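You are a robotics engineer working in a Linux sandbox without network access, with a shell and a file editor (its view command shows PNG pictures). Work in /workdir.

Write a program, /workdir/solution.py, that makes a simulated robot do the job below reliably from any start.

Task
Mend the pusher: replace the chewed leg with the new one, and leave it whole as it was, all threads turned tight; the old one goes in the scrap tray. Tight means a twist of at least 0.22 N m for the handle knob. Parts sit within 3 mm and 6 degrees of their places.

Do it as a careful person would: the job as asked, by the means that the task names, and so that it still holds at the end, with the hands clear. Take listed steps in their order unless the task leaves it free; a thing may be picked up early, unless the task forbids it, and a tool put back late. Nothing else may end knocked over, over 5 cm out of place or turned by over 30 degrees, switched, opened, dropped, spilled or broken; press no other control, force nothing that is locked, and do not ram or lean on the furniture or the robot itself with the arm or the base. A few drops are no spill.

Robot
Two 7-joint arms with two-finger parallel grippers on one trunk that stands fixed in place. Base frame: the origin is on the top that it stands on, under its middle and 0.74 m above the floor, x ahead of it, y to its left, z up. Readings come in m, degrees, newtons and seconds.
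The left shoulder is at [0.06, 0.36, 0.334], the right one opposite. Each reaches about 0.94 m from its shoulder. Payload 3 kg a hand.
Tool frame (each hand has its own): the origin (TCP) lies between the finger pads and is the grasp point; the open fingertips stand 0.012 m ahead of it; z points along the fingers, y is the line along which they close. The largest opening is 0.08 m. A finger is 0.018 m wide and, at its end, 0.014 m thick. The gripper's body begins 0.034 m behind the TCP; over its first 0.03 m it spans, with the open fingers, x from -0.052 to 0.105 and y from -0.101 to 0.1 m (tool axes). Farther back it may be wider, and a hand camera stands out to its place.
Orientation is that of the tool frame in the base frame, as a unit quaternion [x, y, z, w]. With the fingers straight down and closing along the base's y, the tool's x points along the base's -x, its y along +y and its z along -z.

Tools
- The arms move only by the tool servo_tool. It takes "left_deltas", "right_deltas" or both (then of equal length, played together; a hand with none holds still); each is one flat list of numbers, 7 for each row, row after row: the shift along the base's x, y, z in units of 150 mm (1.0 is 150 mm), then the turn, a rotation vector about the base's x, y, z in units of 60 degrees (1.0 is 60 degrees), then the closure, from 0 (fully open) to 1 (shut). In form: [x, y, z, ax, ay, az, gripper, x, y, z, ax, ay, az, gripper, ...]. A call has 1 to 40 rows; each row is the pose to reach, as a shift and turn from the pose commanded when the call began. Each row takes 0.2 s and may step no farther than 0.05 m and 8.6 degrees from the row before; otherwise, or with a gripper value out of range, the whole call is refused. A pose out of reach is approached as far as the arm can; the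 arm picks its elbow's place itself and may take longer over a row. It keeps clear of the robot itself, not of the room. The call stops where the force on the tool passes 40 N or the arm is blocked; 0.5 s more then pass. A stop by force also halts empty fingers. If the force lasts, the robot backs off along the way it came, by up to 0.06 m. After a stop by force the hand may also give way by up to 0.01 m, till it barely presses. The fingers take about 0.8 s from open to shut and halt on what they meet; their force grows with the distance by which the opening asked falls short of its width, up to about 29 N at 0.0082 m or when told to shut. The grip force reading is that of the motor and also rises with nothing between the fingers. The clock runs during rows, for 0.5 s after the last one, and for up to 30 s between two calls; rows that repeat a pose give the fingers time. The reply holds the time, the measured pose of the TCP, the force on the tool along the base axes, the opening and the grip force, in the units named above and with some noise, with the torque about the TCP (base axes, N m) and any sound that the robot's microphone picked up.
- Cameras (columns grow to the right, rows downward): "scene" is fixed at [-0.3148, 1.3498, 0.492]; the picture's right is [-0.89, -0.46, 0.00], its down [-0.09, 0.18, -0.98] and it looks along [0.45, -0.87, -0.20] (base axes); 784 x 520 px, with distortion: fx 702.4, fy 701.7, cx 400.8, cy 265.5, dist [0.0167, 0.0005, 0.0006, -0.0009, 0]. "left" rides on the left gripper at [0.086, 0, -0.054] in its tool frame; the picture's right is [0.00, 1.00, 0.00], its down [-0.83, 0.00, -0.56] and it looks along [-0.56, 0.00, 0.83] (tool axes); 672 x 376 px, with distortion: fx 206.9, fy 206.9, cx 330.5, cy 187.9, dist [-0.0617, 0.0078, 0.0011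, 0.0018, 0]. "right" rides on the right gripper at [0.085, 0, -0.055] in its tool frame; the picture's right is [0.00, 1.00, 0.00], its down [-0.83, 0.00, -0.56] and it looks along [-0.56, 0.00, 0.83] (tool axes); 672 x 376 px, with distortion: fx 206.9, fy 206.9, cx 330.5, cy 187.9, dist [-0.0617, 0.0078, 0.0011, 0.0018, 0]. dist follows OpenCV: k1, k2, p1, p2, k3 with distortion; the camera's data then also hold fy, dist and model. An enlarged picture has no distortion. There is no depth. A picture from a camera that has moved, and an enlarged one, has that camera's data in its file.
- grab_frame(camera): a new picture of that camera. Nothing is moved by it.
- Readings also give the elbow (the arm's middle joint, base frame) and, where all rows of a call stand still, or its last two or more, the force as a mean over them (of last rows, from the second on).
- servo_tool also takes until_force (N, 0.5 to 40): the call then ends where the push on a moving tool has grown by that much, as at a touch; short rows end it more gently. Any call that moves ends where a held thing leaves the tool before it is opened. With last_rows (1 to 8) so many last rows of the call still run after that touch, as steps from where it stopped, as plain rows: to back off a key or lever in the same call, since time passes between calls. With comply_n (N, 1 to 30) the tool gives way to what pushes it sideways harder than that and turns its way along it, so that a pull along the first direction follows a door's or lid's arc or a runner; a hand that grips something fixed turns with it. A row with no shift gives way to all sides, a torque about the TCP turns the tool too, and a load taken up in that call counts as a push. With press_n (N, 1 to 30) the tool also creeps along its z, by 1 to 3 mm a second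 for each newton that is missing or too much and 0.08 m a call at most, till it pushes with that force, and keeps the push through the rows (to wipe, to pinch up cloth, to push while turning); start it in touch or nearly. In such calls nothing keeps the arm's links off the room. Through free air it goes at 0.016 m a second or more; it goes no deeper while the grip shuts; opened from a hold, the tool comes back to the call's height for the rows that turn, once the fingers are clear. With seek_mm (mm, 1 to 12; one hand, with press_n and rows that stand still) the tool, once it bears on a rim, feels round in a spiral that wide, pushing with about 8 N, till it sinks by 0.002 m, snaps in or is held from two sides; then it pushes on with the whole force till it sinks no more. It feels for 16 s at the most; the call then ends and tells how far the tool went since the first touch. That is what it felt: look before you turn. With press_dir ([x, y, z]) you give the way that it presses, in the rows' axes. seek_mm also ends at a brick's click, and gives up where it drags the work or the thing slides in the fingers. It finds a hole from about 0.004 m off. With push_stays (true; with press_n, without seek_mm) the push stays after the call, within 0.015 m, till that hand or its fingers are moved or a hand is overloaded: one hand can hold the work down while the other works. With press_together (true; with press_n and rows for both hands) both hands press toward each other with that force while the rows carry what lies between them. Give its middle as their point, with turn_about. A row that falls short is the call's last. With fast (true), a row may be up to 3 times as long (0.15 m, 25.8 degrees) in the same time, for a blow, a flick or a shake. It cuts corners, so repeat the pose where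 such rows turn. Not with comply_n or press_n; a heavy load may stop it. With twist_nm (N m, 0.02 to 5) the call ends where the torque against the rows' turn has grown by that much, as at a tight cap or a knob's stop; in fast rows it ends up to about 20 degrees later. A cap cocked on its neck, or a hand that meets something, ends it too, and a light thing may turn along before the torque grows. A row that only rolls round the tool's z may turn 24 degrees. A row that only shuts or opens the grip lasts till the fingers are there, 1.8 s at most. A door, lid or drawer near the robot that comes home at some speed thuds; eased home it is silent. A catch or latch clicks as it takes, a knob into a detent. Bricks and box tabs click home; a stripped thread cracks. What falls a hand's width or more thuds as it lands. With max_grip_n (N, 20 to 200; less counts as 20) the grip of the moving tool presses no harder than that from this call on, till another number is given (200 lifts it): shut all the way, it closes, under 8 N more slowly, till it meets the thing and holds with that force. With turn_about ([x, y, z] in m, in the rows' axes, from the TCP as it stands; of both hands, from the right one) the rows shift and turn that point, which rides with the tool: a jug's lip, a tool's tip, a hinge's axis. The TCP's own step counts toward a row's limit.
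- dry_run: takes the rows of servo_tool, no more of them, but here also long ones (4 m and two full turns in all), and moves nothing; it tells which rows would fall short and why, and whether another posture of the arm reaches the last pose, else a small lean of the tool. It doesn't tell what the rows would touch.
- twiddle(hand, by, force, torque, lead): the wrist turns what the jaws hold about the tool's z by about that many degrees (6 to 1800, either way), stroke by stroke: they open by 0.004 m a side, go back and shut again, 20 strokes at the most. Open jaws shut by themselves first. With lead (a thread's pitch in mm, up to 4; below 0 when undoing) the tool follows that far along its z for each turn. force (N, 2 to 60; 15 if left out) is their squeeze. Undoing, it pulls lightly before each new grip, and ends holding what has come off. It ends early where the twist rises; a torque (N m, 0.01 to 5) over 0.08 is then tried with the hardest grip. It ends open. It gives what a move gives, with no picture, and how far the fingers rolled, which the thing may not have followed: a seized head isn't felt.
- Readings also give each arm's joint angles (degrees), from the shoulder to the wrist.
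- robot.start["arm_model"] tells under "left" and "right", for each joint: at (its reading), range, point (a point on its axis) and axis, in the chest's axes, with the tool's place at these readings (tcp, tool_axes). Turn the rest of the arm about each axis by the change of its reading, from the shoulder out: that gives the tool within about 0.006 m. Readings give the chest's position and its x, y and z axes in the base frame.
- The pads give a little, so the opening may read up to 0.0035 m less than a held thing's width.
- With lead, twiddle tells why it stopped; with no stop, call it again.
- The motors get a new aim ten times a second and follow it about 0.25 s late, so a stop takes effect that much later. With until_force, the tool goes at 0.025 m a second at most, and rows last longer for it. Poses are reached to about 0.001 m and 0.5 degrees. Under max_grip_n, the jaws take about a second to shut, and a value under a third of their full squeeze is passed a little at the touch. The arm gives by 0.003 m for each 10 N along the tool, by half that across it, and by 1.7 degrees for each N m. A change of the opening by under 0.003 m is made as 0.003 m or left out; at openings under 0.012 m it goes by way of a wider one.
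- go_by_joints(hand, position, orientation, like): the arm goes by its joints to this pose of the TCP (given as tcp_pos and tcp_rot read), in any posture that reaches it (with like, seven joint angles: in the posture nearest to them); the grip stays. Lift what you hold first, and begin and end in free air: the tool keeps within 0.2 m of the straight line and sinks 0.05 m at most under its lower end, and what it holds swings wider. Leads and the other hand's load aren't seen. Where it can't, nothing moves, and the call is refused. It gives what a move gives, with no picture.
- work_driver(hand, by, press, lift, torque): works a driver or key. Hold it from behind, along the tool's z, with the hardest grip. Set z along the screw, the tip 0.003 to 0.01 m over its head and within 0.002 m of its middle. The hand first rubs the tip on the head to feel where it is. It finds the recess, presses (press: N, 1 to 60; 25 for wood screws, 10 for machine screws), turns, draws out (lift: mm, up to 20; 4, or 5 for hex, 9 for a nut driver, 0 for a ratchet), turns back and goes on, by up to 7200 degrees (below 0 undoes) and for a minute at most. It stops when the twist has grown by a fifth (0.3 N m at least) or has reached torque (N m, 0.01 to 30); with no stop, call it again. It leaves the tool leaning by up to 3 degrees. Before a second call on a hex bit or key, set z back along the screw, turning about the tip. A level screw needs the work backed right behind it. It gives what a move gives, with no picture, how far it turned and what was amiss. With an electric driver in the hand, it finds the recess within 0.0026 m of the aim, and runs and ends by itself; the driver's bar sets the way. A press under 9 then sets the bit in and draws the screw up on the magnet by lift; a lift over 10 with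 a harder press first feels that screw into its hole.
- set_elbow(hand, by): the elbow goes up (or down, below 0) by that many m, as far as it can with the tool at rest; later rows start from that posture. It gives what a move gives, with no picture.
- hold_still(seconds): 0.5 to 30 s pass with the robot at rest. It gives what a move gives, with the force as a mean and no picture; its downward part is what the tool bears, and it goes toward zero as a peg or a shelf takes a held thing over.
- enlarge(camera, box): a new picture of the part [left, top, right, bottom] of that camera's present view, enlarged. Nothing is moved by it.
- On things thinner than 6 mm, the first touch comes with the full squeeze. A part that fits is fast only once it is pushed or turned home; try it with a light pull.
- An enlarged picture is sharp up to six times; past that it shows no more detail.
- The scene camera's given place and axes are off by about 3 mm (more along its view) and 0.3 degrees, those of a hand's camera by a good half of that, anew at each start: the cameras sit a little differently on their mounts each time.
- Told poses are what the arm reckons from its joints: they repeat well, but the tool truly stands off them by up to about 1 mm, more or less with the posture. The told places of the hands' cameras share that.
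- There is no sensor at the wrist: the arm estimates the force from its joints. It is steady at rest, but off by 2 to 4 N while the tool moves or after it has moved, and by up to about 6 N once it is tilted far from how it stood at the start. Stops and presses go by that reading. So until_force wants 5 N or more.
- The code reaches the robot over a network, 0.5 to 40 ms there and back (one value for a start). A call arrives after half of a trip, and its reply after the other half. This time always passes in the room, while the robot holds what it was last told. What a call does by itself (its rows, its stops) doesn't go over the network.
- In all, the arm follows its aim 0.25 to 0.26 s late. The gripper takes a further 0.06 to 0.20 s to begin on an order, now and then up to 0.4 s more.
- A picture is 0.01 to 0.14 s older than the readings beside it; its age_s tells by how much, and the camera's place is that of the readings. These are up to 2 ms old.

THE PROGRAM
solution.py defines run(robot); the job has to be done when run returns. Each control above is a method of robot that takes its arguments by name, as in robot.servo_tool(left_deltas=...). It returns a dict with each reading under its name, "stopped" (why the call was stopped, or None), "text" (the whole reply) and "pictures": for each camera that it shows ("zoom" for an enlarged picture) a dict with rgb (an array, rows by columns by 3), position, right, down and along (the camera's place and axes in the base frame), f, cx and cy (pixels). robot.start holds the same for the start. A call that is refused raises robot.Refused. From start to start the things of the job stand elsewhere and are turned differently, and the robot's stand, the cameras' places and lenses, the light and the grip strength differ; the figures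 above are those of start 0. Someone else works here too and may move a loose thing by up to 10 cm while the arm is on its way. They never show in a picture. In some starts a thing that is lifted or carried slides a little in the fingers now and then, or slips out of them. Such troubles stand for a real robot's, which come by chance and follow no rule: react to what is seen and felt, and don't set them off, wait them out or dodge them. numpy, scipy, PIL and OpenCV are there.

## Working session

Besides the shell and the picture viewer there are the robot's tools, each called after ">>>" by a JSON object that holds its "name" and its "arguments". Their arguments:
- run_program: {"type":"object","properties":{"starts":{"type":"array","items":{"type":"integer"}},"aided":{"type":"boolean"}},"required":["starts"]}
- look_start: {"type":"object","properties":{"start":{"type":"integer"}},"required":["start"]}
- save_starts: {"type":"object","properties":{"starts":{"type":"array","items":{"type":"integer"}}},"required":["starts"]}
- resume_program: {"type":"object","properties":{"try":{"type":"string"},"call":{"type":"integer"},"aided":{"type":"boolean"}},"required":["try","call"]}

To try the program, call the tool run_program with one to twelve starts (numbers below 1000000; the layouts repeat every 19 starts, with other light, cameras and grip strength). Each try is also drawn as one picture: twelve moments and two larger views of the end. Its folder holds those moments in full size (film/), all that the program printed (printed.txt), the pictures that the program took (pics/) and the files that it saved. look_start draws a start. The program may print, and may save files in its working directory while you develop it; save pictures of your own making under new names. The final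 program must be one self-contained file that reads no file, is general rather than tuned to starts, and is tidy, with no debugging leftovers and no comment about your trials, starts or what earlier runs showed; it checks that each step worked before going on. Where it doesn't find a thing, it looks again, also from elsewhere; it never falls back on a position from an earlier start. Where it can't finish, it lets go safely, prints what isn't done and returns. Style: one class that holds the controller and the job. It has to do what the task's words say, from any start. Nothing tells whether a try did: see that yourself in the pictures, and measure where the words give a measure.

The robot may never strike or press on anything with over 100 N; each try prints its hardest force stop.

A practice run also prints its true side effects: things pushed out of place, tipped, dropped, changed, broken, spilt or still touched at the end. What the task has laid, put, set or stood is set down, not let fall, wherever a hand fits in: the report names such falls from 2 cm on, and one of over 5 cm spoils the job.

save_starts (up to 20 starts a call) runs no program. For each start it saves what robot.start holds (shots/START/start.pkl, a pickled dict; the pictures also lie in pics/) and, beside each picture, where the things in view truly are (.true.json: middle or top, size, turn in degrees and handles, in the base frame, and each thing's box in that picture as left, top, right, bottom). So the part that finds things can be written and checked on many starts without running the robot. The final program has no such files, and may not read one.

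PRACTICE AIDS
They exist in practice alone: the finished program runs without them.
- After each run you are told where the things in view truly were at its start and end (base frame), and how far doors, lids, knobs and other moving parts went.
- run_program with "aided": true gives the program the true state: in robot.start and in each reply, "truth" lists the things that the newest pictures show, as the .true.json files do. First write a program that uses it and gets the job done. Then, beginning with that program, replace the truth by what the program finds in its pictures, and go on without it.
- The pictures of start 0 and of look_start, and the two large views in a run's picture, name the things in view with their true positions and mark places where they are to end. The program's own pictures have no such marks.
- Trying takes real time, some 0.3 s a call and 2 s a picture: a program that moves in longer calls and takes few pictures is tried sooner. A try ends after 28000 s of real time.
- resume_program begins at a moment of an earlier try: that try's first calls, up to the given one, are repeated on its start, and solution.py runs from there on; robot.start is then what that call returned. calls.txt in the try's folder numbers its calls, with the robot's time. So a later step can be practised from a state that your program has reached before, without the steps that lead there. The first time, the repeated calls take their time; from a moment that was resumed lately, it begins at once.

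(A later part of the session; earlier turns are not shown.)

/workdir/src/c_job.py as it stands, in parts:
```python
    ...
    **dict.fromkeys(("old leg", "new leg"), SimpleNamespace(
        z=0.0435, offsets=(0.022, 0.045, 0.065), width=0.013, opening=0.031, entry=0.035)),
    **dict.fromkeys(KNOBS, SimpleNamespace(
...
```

```bash
cd /workdir && sed -n 480,930p src/c_job.py
```

```text
        scars = [self.scars(views, pose @ SEATS[leg]) for leg in ("old leg", "good leg")]
        self.put("sole", None, pose)
        if scars[1] > scars[0]:
            self.put("sole", None, pose @ frame(yaw=180))
            for knob in KNOBS:
                self.local[knob] = self.local[knob] @ frame(yaw=180)

    def scars(self, views, leg):
        """The share of a leg's top that the saw has marked black."""
        points = carry(leg, np.array([(x, 0.002 * y, 0.043) for x in np.arange(-0.085, 0.085, 0.001)
                                      for y in (-1, 1)]))
        match, seen = evidence(views, points[None], ORANGE)
        for shown, view in zip(seen, views):
            eye = view.camera[:3, 3]
            shown &= cast(self.scene(), eye, points - eye)[0] > 0.97
        return (seen & (match < 0.3)).sum() / max(seen.sum(), 1)

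    def see_in_hand(self, name, view):
        """Fit the held thing, which may have slid or tipped between the pads."""
        tool, slack = self.tool(self.hand), KNOB_IN_HAND if name in KNOBS else IN_HAND
        guesses = self.variants(name, tool @ self.taken)[:3 if name in KNOBS else 1]
        pose, support = self.best_fit([view], name, guesses, slack, (10, 5, 3, 2))
        if support < SURE:
            guesses = [tool @ nudge([x, 0, z, 0, lean, 0]) @ self.taken for x in (-0.012, 0, 0.012)
                       for z in (0, 0.004) for lean in (-0.12, 0, 0.12)]
            pose, support = self.best_fit([view], name, guesses, slack, (20, 10, 5, 3, 2))
        if support < LIKELY:
            raise RuntimeError(f"the {name} does not sit well in the hand")
        self.put(name, self.hand, pose)

    def see_seated(self, name, view):
        """Fit a part where it sits on the sole; gives its step from its proper seat."""
        seat = self.pose("sole") @ SEATS[name]
        guesses = self.variants(name, self.pose(name)) if name in KNOBS else [seat]
        pose, support = self.best_fit([view], name, guesses,
                                      KNOB_SEATED if name in KNOBS else SEATED, (8, 4, 2, 2))
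        if support < LIKELY:
            raise RuntimeError(f"the {name} is not on the pusher")
        self.put(name, "sole", pose)
        return offset(seat, pose)

    def check_seated(self, name):
        view = self.look()
        self.find("sole", view)
        return self.see_seated(name, view)

    # ---- Choosing

    def free_spots(self, name):
        """Places on the bare table for a thing, with a cost for each."""
        heights = np.maximum(self.heights(self.group(name)), np.float32(0.02) * ~self.bare)
        spots = GRID[::4, ::4][widened(heights, 0.025)[::4, ::4] == 0]
        turns = np.array([0]) if name in KNOBS else np.arange(-180, 180, 15)
        here = self.pose(name)
        poses = frame(spots[:, :1], spots[:, 1:2], 0, heading(here) + turns).reshape(-1, 4, 4)
        cost = crowding(heights, poses, self.footprint(name)) + np.tile(0.003 * abs(turns), len(spots))
        cost += 3 * np.linalg.norm(poses[:, :2, 3] - here[:2, 3], axis=1)
        cost += heights_under(widened(np.float32(~self.bare), 0.08), poses, np.zeros((1, 3)))[:, 0]
        cost += np.interp(np.linalg.norm(poses[:, :2, 3], axis=1), (0.15, 0.21, 0.26), (8, 1, 0))
        elbow_room = 0.175 if name == "handle" else 0.075
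        for other in {"sole", "tray", "new leg"} - {name}:
            distance = np.linalg.norm(poses[:, :2, 3] - self.pose(other)[:2, 3], axis=1)
            cost += 40 * np.maximum(elbow_room - distance, 0)
        return poses, cost

    def choose(self, name, goals, costs, onto=None):
        """The easiest hand, grip and goal for moving a thing, or None if there is no way."""
        offsets = GRIPS[name].offsets[:1 if onto == "sole" else None]
        if self.held():
            grips = [(self.hand, np.linalg.inv(self.local[name]), 0)]
            if onto == "sole" and not self.well_held(name):
                return None
        else:
            here = self.heights(self.group(self.root(name)))
            grips = [(hand, grip_on(name, yaw, along), 25 * along + 0.7 * (hand != self.hand))
                     for hand in HANDS for along in offsets
                     for yaw in range(0, 360, 18 if name in KNOBS else 180)]
            grips = [(hand, grip, cost + self.effort(hand, (self.pose(name) @ grip)[None], here)[0])
                     for hand, grip, cost in grips]
            grips = sorted(grips, key=lambda option: option[2])[:12]
        there = self.heights(self.group(name) + (self.group(onto) if onto else []))
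        keep = np.argsort(costs)[:2500]
        goals, costs, options = goals[keep], costs[keep], []
        for hand, grip, cost in grips:
            total = cost + costs + self.effort(hand, goals @ grip, there)
            options += [(total[i] + 2 * rank, hand, grip, goals[i])
                        for rank, i in enumerate(np.argsort(total)[:4])]
        for cost, hand, grip, goal in sorted(options, key=lambda option: option[0])[:16]:
            if cost < 25:
                self.use(hand)
                if self.reachable(self.errand(name, grip, goal)):
                    return SimpleNamespace(grip=grip, goal=goal, cost=cost)
        return None

    def well_held(self, name):
        """Whether the load hangs level and near its middle, as it must for a close fit."""
        local = self.local[name]
        return abs(local[0, 3]) < GRIPS[name].offsets[0] + 0.012 and -local[2, 2] > np.cos(0.06)

    def effort(self, hand, poses, heights):
        return self.strain(hand, poses) + crowding(heights, poses, UNDERSIDE)

    def errand(self, name, grip, goal):
        """The poses that the working hand would pass in bringing a thing to a goal."""
        start, poses = self.aim[self.hand], []
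        if not self.held():
            take = self.pose(name) @ grip
            poses, start = self.route(start, raised(take, 0.07)) + [take] * 3, raised(take, 0.05)
        return poses + self.route(start, raised(goal @ grip, 0.04), name, grip) + [goal @ grip]

    # ---- Taking and putting

    def pick(self, name, grip):
        """Look at a thing from just above, take it and lift it clear."""
        style, root = GRIPS[name], self.root(name)
        self.opening[self.hand] = 0.08
        self.travel(raised(self.pose(name) @ grip, 0.07))
        self.untwist()
        view, before = self.look(), self.pose(name)
        self.find(root, view)
        if root != name:
            self.see_seated(name, view)
        if name == "old leg" and root != name and self.scars([view], self.pose(name)) < 0.05:
            raise RuntimeError("this leg shows no saw marks")
        pose = self.pose(name)
        pose = frame(*pose[:3, 3], heading(before if name in KNOBS else pose))
        self.opening[self.hand] = style.opening
        self.move(raised(pose @ grip, 0.025))
        if self.move(pose @ grip, 0.005, until_force=9):
            raise RuntimeError(f"the fingers landed on the {name}")
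        self.grasp(name)
        self.take(name, np.linalg.inv(grip) @ frame(yaw=heading(self.pose(name)) - heading(pose)))
        self.move(raised(self.aim[self.hand], style.entry if root != name else 0.012), 0.008)
        self.see_in_hand(name, self.look())

    def take(self, name, local):
        self.holder[name], self.local[name], self.taken = self.hand, local, local

    def grasp(self, name):
        self.set_jaws(0)
        self.check_gap(name)

    def check_gap(self, name):
        if abs(self.reading("finger_gap") - GRIPS[name].width) > 0.004:
            raise RuntimeError(f"the fingers missed the {name}")

    def lower(self, goal):
        """Go down until the load bears on something; gives how far short of the goal that is."""
        self.move(raised(goal, 0.006), 0.004, until_force=7) or self.move(
            raised(goal, -0.005), 0.002, until_force=7)
        return self.tool(self.hand)[2, 3] - goal[2, 3]

    def release(self, name, holder, pose):
        self.put(name, holder, pose)
        self.set_jaws(GRIPS[name].opening)
        self.move(raised(self.aim[self.hand], 0.07))
        self.opening[self.hand] = 0.08

    def set_down(self, name, goal, onto=None):
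        """Stand the held thing on the table, or in the tray."""
        if onto:
            within = np.linalg.inv(self.pose(onto)) @ goal
            self.peek(onto, goal)
            goal = upright(self.pose(onto)) @ within
        tool = goal @ np.linalg.inv(self.local[name])
        self.travel(raised(tool, 0.04 if onto else 0.015))
        if abs(self.lower(tool)) > 0.006:
            raise RuntimeError(f"the {name} did not come to stand")
        self.release(name, None, goal)

    def insert(self, name, goal):
        """Line the held part up with its seat by eye and slide it down into it."""
        style = GRIPS[name]
        within = np.linalg.inv(self.pose("sole")) @ goal
        for shift in ((0, 0), (0, 0), (0, -1), (1, 0), (-1, 0), (0, 1), (1.5, -1), (-1.5, -1)):
            if name in BARS:
                self.peek("sole", self.pose("sole") @ within)
            self.travel(raised(self.seat_pose(name, within, shift), style.entry + 0.004))
            for _ in range(3):
                view = self.look()
                self.see_in_hand(name, view)
                if not self.well_held(name):
                    raise RuntimeError(f"the {name} has shifted in the fingers")
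                if name not in BARS:
                    self.find("sole", view)
                goal = self.seat_pose(name, within, shift)
                step = offset(self.tool(self.hand), raised(goal, style.entry))
                self.move(raised(goal, style.entry), 0.01)
                if np.linalg.norm(step[:2]) + 0.1 * np.linalg.norm(step[3:]) < 0.003:
                    break
            if abs(self.lower(raised(goal, 0.008 * (name in KNOBS)))) < 0.003:
                return
            self.move(raised(goal, style.entry), 0.01)
        raise RuntimeError(f"the {name} does not go in")

    def seat_pose(self, name, within, shift):
        """The tool pose that puts the held part on its seat, or so many mm beside it."""
        seat = upright(self.pose("sole")) @ frame(*0.001 * np.array(shift)) @ within
        if name not in KNOBS:
            return seat @ np.linalg.inv(self.local[name])
        level = frame(yaw=heading(self.aim[self.hand])) @ DOWN
        return frame(*seat[:3, 3] - carry(level, self.local[name][:3, 3])) @ level

    def bring(self, name, aims, onto=None):
        """Take a thing for one of the goals that aims() gives, if need be by way of the table."""
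        for _ in range(3):
            if not self.held():
                plan = self.choose(name, *aims(), onto) or self.choose(name, *self.relay_spots(name))
                if not plan:
                    raise RuntimeError(f"no hand reaches the {name}")
                self.pick(name, plan.grip)
            plan = self.choose(name, *aims(), onto)
            if plan:
                return plan.goal
            self.unload()
        raise RuntimeError(f"there is no way to bring the {name} to its place")

    def relay_spots(self, name):
        """Free places that both hands reach."""
        poses, cost = self.free_spots(name)
        for hand in HANDS:
            reach = np.linalg.norm(poses[:, :2, 3] - self.base[hand], axis=1)
            cost += np.interp(reach, (0.28, 0.36, 0.62, 0.75), (3, 0, 0, 3))
        return poses, cost

    def unload(self):
        name = self.held()
        plan = self.choose(name, *self.turned(name, *self.relay_spots(name)))
        if not plan:
            raise RuntimeError(f"there is no room for the {name}")
        self.set_down(name, plan.goal)

    def turned(self, name, poses, costs):
        """Goals for a knob in every turn, since any will do; other goals as they are."""
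        if name not in KNOBS:
            return poses, costs
        turns = np.arange(-180, 180, 30)[:, None]
        return (frame(*poses[:, :3, 3].T, heading(self.pose(name)) + turns).reshape(-1, 4, 4),
                (costs + 0.002 * abs(turns)).ravel())

    # ---- Knobs

    def knob_plans(self, knob, soles, heights):
        """For each hand and facing: its cost of working on a knob, at each pose of the sole."""
        outward = soles @ SEATS[knob] @ frame(z=TURNING_HEIGHT, yaw=180 * (knob == KNOBS[0]))
        return {(hand, facing): 0.5 * (facing == 180) + np.max(
            [self.effort(hand, outward @ frame(yaw=facing + yaw) @ DOWN, heights)
             for yaw in np.linspace(-SWING, SWING, 7)], axis=0) for hand in HANDS for facing in (0, 180)}

    def over_knob(self, knob, turn):
        """The tool pose for turning a knob, so many degrees from the camera pointing outward."""
        sole = self.pose("sole")
        x, y, z = (sole @ SEATS[knob])[:3, 3]
        z += TURNING_HEIGHT + PITCH * np.clip(self.unwound[knob], 0, THREAD) / 360
        return frame(x, y, z, heading(sole) + 180 * (knob == KNOBS[0]) + turn) @ DOWN

    def see_knob(self, knob):
        """Look at a knob on the pusher; where its height belies the count of turns, trust that."""
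        seen = 360 * self.check_seated(knob)[2] / PITCH
        if abs(seen - min(self.unwound[knob], THREAD)) > 900:
            self.unwound[knob] = np.clip(seen, 0, THREAD)

    def reach_knob(self, knob):
        """Bring the open fingers of a hand down round a knob; gives the hand's facing."""
        plans = self.knob_plans(knob, self.pose("sole")[None], self.heights(self.group("sole")))
        for hand, facing in sorted(plans, key=lambda key: plans[key][0] + 0.7 * (key[0] != self.hand)):
            self.use(hand)
            hover = raised(self.over_knob(knob, facing), 0.06)
            swing = [self.over_knob(knob, facing + yaw) for yaw in (0, SWING, 0, -SWING)]
            if self.reachable(self.route(self.aim[hand], hover)[::-3][::-1] + swing):
                break
        else:
            raise RuntimeError(f"no hand reaches the {knob}")
        self.opening[hand] = 0.08
        self.travel(hover)
        self.untwist()
        self.see_knob(knob)
        self.opening[hand] = GRIPS[knob].opening
        self.move(raised(self.over_knob(knob, facing), 0.025))
        if self.move(self.over_knob(knob, facing), 0.005, until_force=9):
            raise RuntimeError(f"the fingers landed on the {knob}")
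        return facing

    def stroke(self, knob, facing, sense):
        """Take hold of a knob and turn it as far as the hand can. True if it resisted hard."""
        # A lobe has to point straight at one of the pads, or the grip would squeeze the knob out.
        lobe = heading(self.pose(knob)) + 90 - heading(self.over_knob(knob, facing - SWING * sense))
        skip = max(0, (sense * lobe + 6) % 36 - 6)
        aim, start = self.aim[self.hand], self.over_knob(knob, facing - (SWING - skip) * sense)
        level = frame(*start[:3, 3], heading(aim)) @ DOWN
        rows = self.straight(aim, level) + helix(level, wrap(heading(start) - heading(aim)), 22, 0)
        self.servo(rows + rows[-1:], [GRIPS[knob].opening] * len(rows) + [0])
        self.check_gap(knob)
        if self.unwound[knob] < (200 if sense < 0 else 100):
            turned, resisted = self.firm_turn(knob, sense)
        else:
            turned, resisted = 2 * SWING - skip, False
            self.servo(helix(start, turned * sense, 22, PITCH))
        self.unwound[knob] += turned * sense
        self.local[knob] = self.local[knob] @ frame(z=PITCH * turned * sense / 360, yaw=turned * sense)
        return resisted

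    def let_go(self, knob):
        if not self.opening[self.hand]:
            self.set_jaws(GRIPS[knob].opening)
        self.see_knob(knob)

    def firm_turn(self, knob, sense):
        """Turn the held knob by one lobe while pressing the pusher onto the table to hold it."""
        start, press = self.aim[self.hand], float(min(18, 0.56 * self.reading("grip_force")))
        self.servo([start] * 6, press_n=press)
        aim, stop = self.aim[self.hand], {"twist_nm": TIGHT} if sense < 0 else {}
        stopped = self.servo(helix(aim, 72 * sense, 4, 0), press_n=press, **stop)
        end = self.tool(self.hand)
        # The press leaves the arm's aim some way below the tool, so this lift may come out short.
        with suppress(RuntimeError):
            self.servo([end, raised(end, 0.008)], [GRIPS[knob].opening] * 2)
        self.aim[self.hand] = self.tool(self.hand)
        if start[2, 3] - end[2, 3] > 0.005:
            raise RuntimeError(f"the {knob} slid between the pads")
        return abs(wrap(heading(end) - heading(aim))), stopped

    def unscrew(self, knob):
        facing = self.reach_knob(knob)
        for _ in range(36):
            self.stroke(knob, facing, 1)
            if self.unwound[knob] > THREAD + 150:
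                self.take(knob, np.linalg.inv(frame(z=TURNING_HEIGHT) @ DOWN))
                self.move(raised(self.aim[self.hand], GRIPS[knob].entry), 0.005)
                self.see_in_hand(knob, self.look())
                return
            self.let_go(knob)
        raise RuntimeError(f"the {knob} does not come off")

    def tighten(self, knob):
        """Screw a knob down until it has twice resisted hard and is seen to turn no farther."""
        facing, stalls = self.reach_knob(knob), 0
        for _ in range(40):
            before = heading(self.local[knob])
            stalls = stalls + 1 if self.stroke(knob, facing, -1) else 0
            self.let_go(knob)
            gain = abs((heading(self.local[knob]) - before + 36) % 72 - 36)
            if stalls > 3 or stalls > 1 and gain < 6:
                self.move(raised(self.aim[self.hand], 0.06))
                if self.unwound[knob] > 300:
                    raise RuntimeError(f"the {knob} has jammed above its seat")
                return
        raise RuntimeError(f"the {knob} does not come tight")

    # ---- The job

    def sites(self):
        """Places for the pusher near its own, with the cost of the knob work at each."""
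        here = self.pose("sole")
        steps = np.arange(-0.16, 0.161, 0.02)
        moves = np.array([(x, y, yaw) for x in steps for y in steps for yaw in range(-90, 91, 15)])
        poses = frame(*(here[:2, 3] + moves[:, :2]).T, 0, heading(here) + moves[:, 2])
        heights = self.heights(self.group("sole"))
        work = sum(np.min(list(self.knob_plans(knob, poses, heights).values()), axis=0) for knob in KNOBS)
        room = crowding(np.maximum(heights, np.float32(0.02) * ~self.bare), poses, self.footprint("sole"))
        return poses, work + room + 8 * np.linalg.norm(moves * [1, 1, 0.0015], axis=1)

    def cramped(self):
        """Whether a knob stands where no hand can work on it with ease."""
        heights = self.heights(self.group("sole"))
        return any(min(self.knob_plans(knob, self.pose("sole")[None], heights).values())[0] > 4
                   for knob in KNOBS)

    def move_pusher(self, aims):
        self.set_down("sole", self.bring("sole", aims))

    def take_off(self, name):
        """Take a part off the pusher and stand it on the table."""
        if name in KNOBS and self.holder[name] == "sole":
            self.unscrew(name)
        if self.holder[name]:
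            self.set_down(name, self.bring(name, lambda: self.turned(name, *self.free_spots(name))))

    def scrap(self, name):
        def aims():
            steps = np.array([(x, y) for x in (0, -0.012, 0.012) for y in (0, -0.01, 0.01)])
            return (np.array([self.pose("tray") @ frame(x, y, 0.004, yaw) @ frame(y=-0.005)
                              for yaw in (0, 180) for x, y in steps]),
                    np.tile(60 * np.linalg.norm(steps, axis=1), 2))
        self.set_down(name, self.bring(name, aims, "tray"), "tray")

    def assemble(self, name):
        def aims():
            flips = (0, 180) if name in BARS else (0,)
            poses = np.array([self.pose("sole") @ SEATS[name] @ frame(yaw=yaw) for yaw in flips])
            return self.turned(name, poses, np.array(flips) / 180.0)
        if self.holder[name] != "sole":
            self.insert(name, self.bring(name, aims, "sole"))
            seat = self.pose("sole") @ SEATS[name]
            if name in KNOBS:
                self.unwound[name] = THREAD
                seat = raised(seat, PITCH * THREAD / 360)
            self.release(name, "sole", seat)
        if name in KNOBS:
            self.tighten(name)
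        elif np.linalg.norm(self.check_seated(name)[:3]) > 0.0028:
            raise RuntimeError(f"the {name} is not right down in its seat")

    def attempt(self, step, *arguments):
        """Do a step; after a setback, get the hand free and try it afresh."""
        for left in range(5, -1, -1):
            try:
                return step(*arguments)
            except RuntimeError as setback:
                print(f"{step.__name__} {' '.join(map(str, arguments))}: {setback}")
                if not left:
                    raise
                self.recover()

    def recover(self):
        """Get the hand up into free air, and the arm back into its natural posture."""
        if not self.held() and self.opening[self.hand] < 0.03:
            self.set_jaws(0.046)
        with suppress(RuntimeError):
            self.rise(0.2)
        self.untwist()
        with suppress(RuntimeError):
            if self.lost and self.held():
                self.unload()
            if self.lost:
                self.hunt()

    def mend(self):
        self.survey()
        for hand in (self.hand, HANDS[self.hand == "left"]):
            self.use(hand)
            self.attempt(self.calibrate)
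        home = None
        if self.cramped():
            home = self.pose("sole")
            self.attempt(self.move_pusher, self.sites)
        for name in (*KNOBS, "handle", "riser"):
            self.attempt(self.take_off, name)
        self.attempt(self.scrap, "old leg")
        for name in ("new leg", "riser", "handle", *KNOBS[::-1]):
            self.attempt(self.assemble, name)
        if home is not None:
            self.attempt(self.move_pusher, lambda: (home[None], np.zeros(1)))
        self.park()


def run(robot):
    PusherMender(robot).mend()
```

```bash
cd /workdir && cat src/dev.py build.sh lg.sh mv.sh fake.py; ls
```

```text
# ======== development harness (not part of the final program) ========
import pickle, traceback, time, functools
np.set_printoptions(precision=4, suppress=True, linewidth=200)
TN={"sole":"pusher sole","good leg":"leg","new leg":"leg","old leg":"chewed leg","riser":"riser","handle":"pusher handle","first knob":"handle knob","second knob":"handle knob","tray":"scrap tray"}
TC={"sole":(0,0,0.0385),"good leg":(0,0.005,0.0215),"new leg":(0,0.005,0.0215),"old leg":(0,0.005,0.0215),"riser":(0,0,0.013),"handle":(0,0,0.038),"first knob":(0,0,0.0125),"second knob":(0,0,0.0125),"tray":(0,0,0.015)}
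STOP=False
class Spy:
    def __init__(s,robot,log): s._r=robot; s._log=log; s.n=0; s.start=robot.start; s.Refused=robot.Refused; s.truth=None; s.pic=None
    def __getattr__(s,name):
        f=getattr(s._r,name)
        def g(**k):
            s.n+=1
            try: r=f(**k)
            except s._r.Refused as e: s._log('REFUSED',name,e); raise
            if name=='dry_run':
                if 'fall short' in r['text']: s._log('dry:',r['text'][r['text'].find('(row'):][:150])
            elif name in('grab_frame','enlarge'): s.truth=r.get('truth'); s.pic=r['pictures']
            elif r.get('stopped'):
                h='left' if 'left_deltas' in k else 'right'
                s._log('stop:',r['stopped'][:70],np.array(r[h+'_tcp_pos']),'F',r[h+'_contact_force'],'Tz',r[h+'_ft_torque'][2])
            return r
        return g
class Dev(PusherMender):
    def __init__(s,robot):
        s.out=open('log.txt','w'); s.mv=open('moves.txt','w'); s.depth=0; s.shots=[]
        super().__init__(Spy(robot,s.log))
    def log(s,*a): print('%d %.0fs'%(s.robot.n,s.state['time_s']),' '*s.depth,*a,file=s.out,flush=True)
    def err(s,name,pose):
        T=[t for t in (s.robot.truth or []) if t['name']==TN[name]]
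        if not T: return ''
        c=carry(pose,np.array(TC[name])); t=min(T,key=lambda t:np.linalg.norm(t['centre']-c))
        e=(c-t['centre'])@pose[:3,:3]*1000; m=72 if name in KNOBS else 180
        return 'err %.1f %.1f %.1f %.1f tilt %s'%(*e,(heading(pose)-t['yaw']+m/2)%m-m/2,t.get('tilt'))
    def look(s):
        v=super().look(); p=dict(s.robot.pic[s.hand]); p['rgb']=cv2.imencode('.png',np.ascontiguousarray(p['rgb']))[1]
        p.update(call=s.robot.n,hand=s.hand,tool=s.tool(s.hand),gap=s.reading('finger_gap'),mount=s.mount[s.hand],truth=s.robot.truth,poses={n:s.pose(n) for n in s.holder},holder=dict(s.holder),fits=[])
        s.shots.append(p); return v
    def best_fit(s,views,name,guesses,slack,reaches):
        pose,sup=super().best_fit(views,name,guesses,slack,reaches); o=offset(s.pose(name),pose)
        s.log('fit %s/%s n%d sup %.2f d %.1f %.1f %.1f | %.1f %.1f %.1f'%(name,s.holder[name],len(guesses),sup,*o[:3]*1000,*np.degrees(o[3:])),s.err(name,pose))
        s.shots[-1]['fits'].append((name,pose,sup,slack,s.pose(name),{n:s.pose(n) for n in s.holder},s.group(name)))
        return pose,sup
    def servo(s,poses,openings=None,**o):
        a=s.aim[s.hand]; t0=s.state['time_s']
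        try: return super().servo(poses,openings,**o)
        finally:
            t=s.tool(s.hand); e=offset(poses[-1],t); g=poses[-1]
            print('%d %.0fs %s n%d %.1fs'%(s.robot.n,s.state['time_s'],s.hand[0],len(poses),s.state['time_s']-t0),'to',g[:3,3],'%.1f'%heading(g),'err',np.round(e[:3]*1000,1),np.round(np.degrees(e[3:]),1),'gap',s.reading('finger_gap'),'F',s.reading('contact_force'),'Tz',s.reading('ft_torque')[2],'q',np.round(s.reading('joint angles')).astype(int),o,s.state['stopped'] or '',file=s.mv,flush=True)
            if np.linalg.norm(e[:3])>0.004 and not o: print(s.state['text'][:600],file=s.mv,flush=True)
    def stroke(s,knob,facing,sense):
        u=s.unwound[knob]; r=super().stroke(knob,facing,sense)
        p=s.shots[-1]; f=p['fits'][-1]; o=offset(f[5]['sole']@SEATS[knob],f[1])
        s.log('< stroke %s u %.0f rise %.1f (%.1f) yaw %.1f turned %.0f %s gap %s'%(knob,u,o[2]*1000,u/288,np.degrees(o[5])%72,s.unwound[knob]-u,r,s.reading('finger_gap')))
        return r
    def recover(s):
        if STOP: raise ValueError('stop at first setback')
        super().recover()
    def save(s,tag):
        pickle.dump({k:getattr(s,k) for k in ('aim','opening','mount','parked','hand','holder','local','bare','clutter','unwound','taken')},open('state_%d.pkl'%s.robot.n,'wb'))
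def traced(name,args=True,res=False,q=False):
    f=getattr(Dev,name)
    @functools.wraps(f)
    def g(s,*a,**k):
        txt=' '.join(x for x in a if isinstance(x,str))
        if args: s.log('>',name,txt,s.hand[0])
        s.depth+=1
        try: r=f(s,*a,**k)
        except RuntimeError as e:
            if s.depth==1: s.log('SETBACK',e)
            raise
        finally: s.depth-=1
        if res: s.log('<',name,txt,('%s cost %.1f goal %s %.0f'%(s.hand,r.cost,r.goal[:2,3].round(3),heading(r.goal)) if hasattr(r,'cost') else np.round(np.array(r,float),4) if r is not None else None),*(['gap',s.reading('finger_gap'),s.reading('grip_force'),'z',s.tool(s.hand)[2,3],'q',np.round(s.reading('joint angles')).astype(int)] if q else []))
        return r
    setattr(Dev,name,g)
for n in ('survey','calibrate','unscrew','tighten','take_off','hunt','scrap','assemble','move_pusher','overview','peek','unload','recover','insert','pick','set_down'): traced(n)
for n in ('choose','scars','cramped','reach_knob'): traced(n,False,True)
for n in ('lower','firm_turn','grasp'): traced(n,False,True,True)
def run(robot):
    m=Dev(robot); t=time.process_time()
    try: m.mend()
    except Exception: m.log(traceback.format_exc()); print('FAILED',traceback.format_exc()[-300:])
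    m.log('end cpu %.0f'%(time.process_time()-t)); m.save('end')
    pickle.dump(m.shots,open('log.pkl','wb'))
#!/bin/bash
# build.sh [dev]: assemble solution.py
cd /workdir; cat src/a_geom.py src/b_vision.py src/c_job.py > solution.py
[ "$1" = dev ] && cat src/dev.py >> solution.py
python -c "import solution" && wc -l solution.py
#!/bin/bash
# lg.sh run from to : trace lines of calls from..to
grep -v "^ \|^Trace\|^$" /workdir/runs/$1/log.txt | awk -v a=${2:-0} -v b=${3:-99999} '$1>=a && $1<=b' | sed 's/ tilt 0$//; s/stopped in row \([0-9]*\) ([a-z]* hand): /r\1 /; s/the force on the tool changed by as[ a-z]*/touch /' | cut -c1-${W:-150}
#!/bin/bash
grep "^[0-9]* [0-9]*s [lr] " /workdir/runs/$1/moves.txt | awk -v a=${2:-0} -v b=${3:-99999} '$1>=a && $1<=b' | sed 's/stopped in row \([0-9]*\) ([a-z]* hand): /r\1 /; s/the force on the tool changed by as[ a-z]*/touch /; s/  */ /g' | cut -c1-${W:-230}
# offline mender with a saved state
import os; os.environ['OMP_NUM_THREADS']='1'; os.environ['OPENBLAS_NUM_THREADS']='1'
import pickle,glob,time,sys
exec(open('/workdir/src/a_geom.py').read()+open('/workdir/src/b_vision.py').read()+open('/workdir/src/c_job.py').read())
np.set_printoptions(precision=3,suppress=True,linewidth=200)
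def mender(run):
    m=PusherMender(SimpleNamespace(start=pickle.load(open('shots/0/start.pkl','rb'))))
    m.__dict__.update(pickle.load(open(sorted(glob.glob('runs/%s/state_*.pkl'%run))[-1],'rb'))); return m
def draw(m,paths,load=None,grip=None,k=4):
    h=m.heights(m.group(load) if load else ()); im=cv2.applyColorMap(np.uint8(np.clip(h/0.13,0,1)*255),cv2.COLORMAP_BONE); im[(h==0)&m.bare]=(40,60,40)
    im=cv2.resize(im,None,fx=k,fy=k,interpolation=cv2.INTER_NEAREST)
    P=lambda p:(int(((p[1]-MAP_Y[0])/CELL+.5)*k),int(((p[0]-MAP_X[0])/CELL+.5)*k))
    for poses in paths:
        for p in poses:
            cv2.circle(im,P(p[:3,3]),2,(0,255,255),-1)
            if load:
                q=p@np.linalg.inv(grip); c=int(np.clip(q[2,3]/0.1,0,1)*255)
                cv2.line(im,*[P(x) for x in carry(q,np.array([(-.11,0,0),(.11,0,0)]))],(255-c,80,c),1)
    return im[::-1,::-1][20*k:-10*k,50*k:-60*k]
base.py
build.sh
col.py
dl.py
e1.py
e2.py
e3.py
e4.py
e5.py
e6.py
e7.py
e8.py
e9.py
ed.py
fake.py
lay.py
lg.sh
mont.py
mv.sh
pics
pr.sh
runs
shot.py
shots
solution.py
src
start0
t1.py
t2.py
t3.py
t4.py
t5.py
t6.py
t_col.py
t_plot.py
tmp
vl.py
```

```bash
cd /workdir && sed -i 's/offsets=(0.022, 0.045, 0.065)/offsets=(0.022, 0.045, 0.065, 0.085)/' src/c_job.py && ./build.sh dev
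```

```text
1360 solution.py
```

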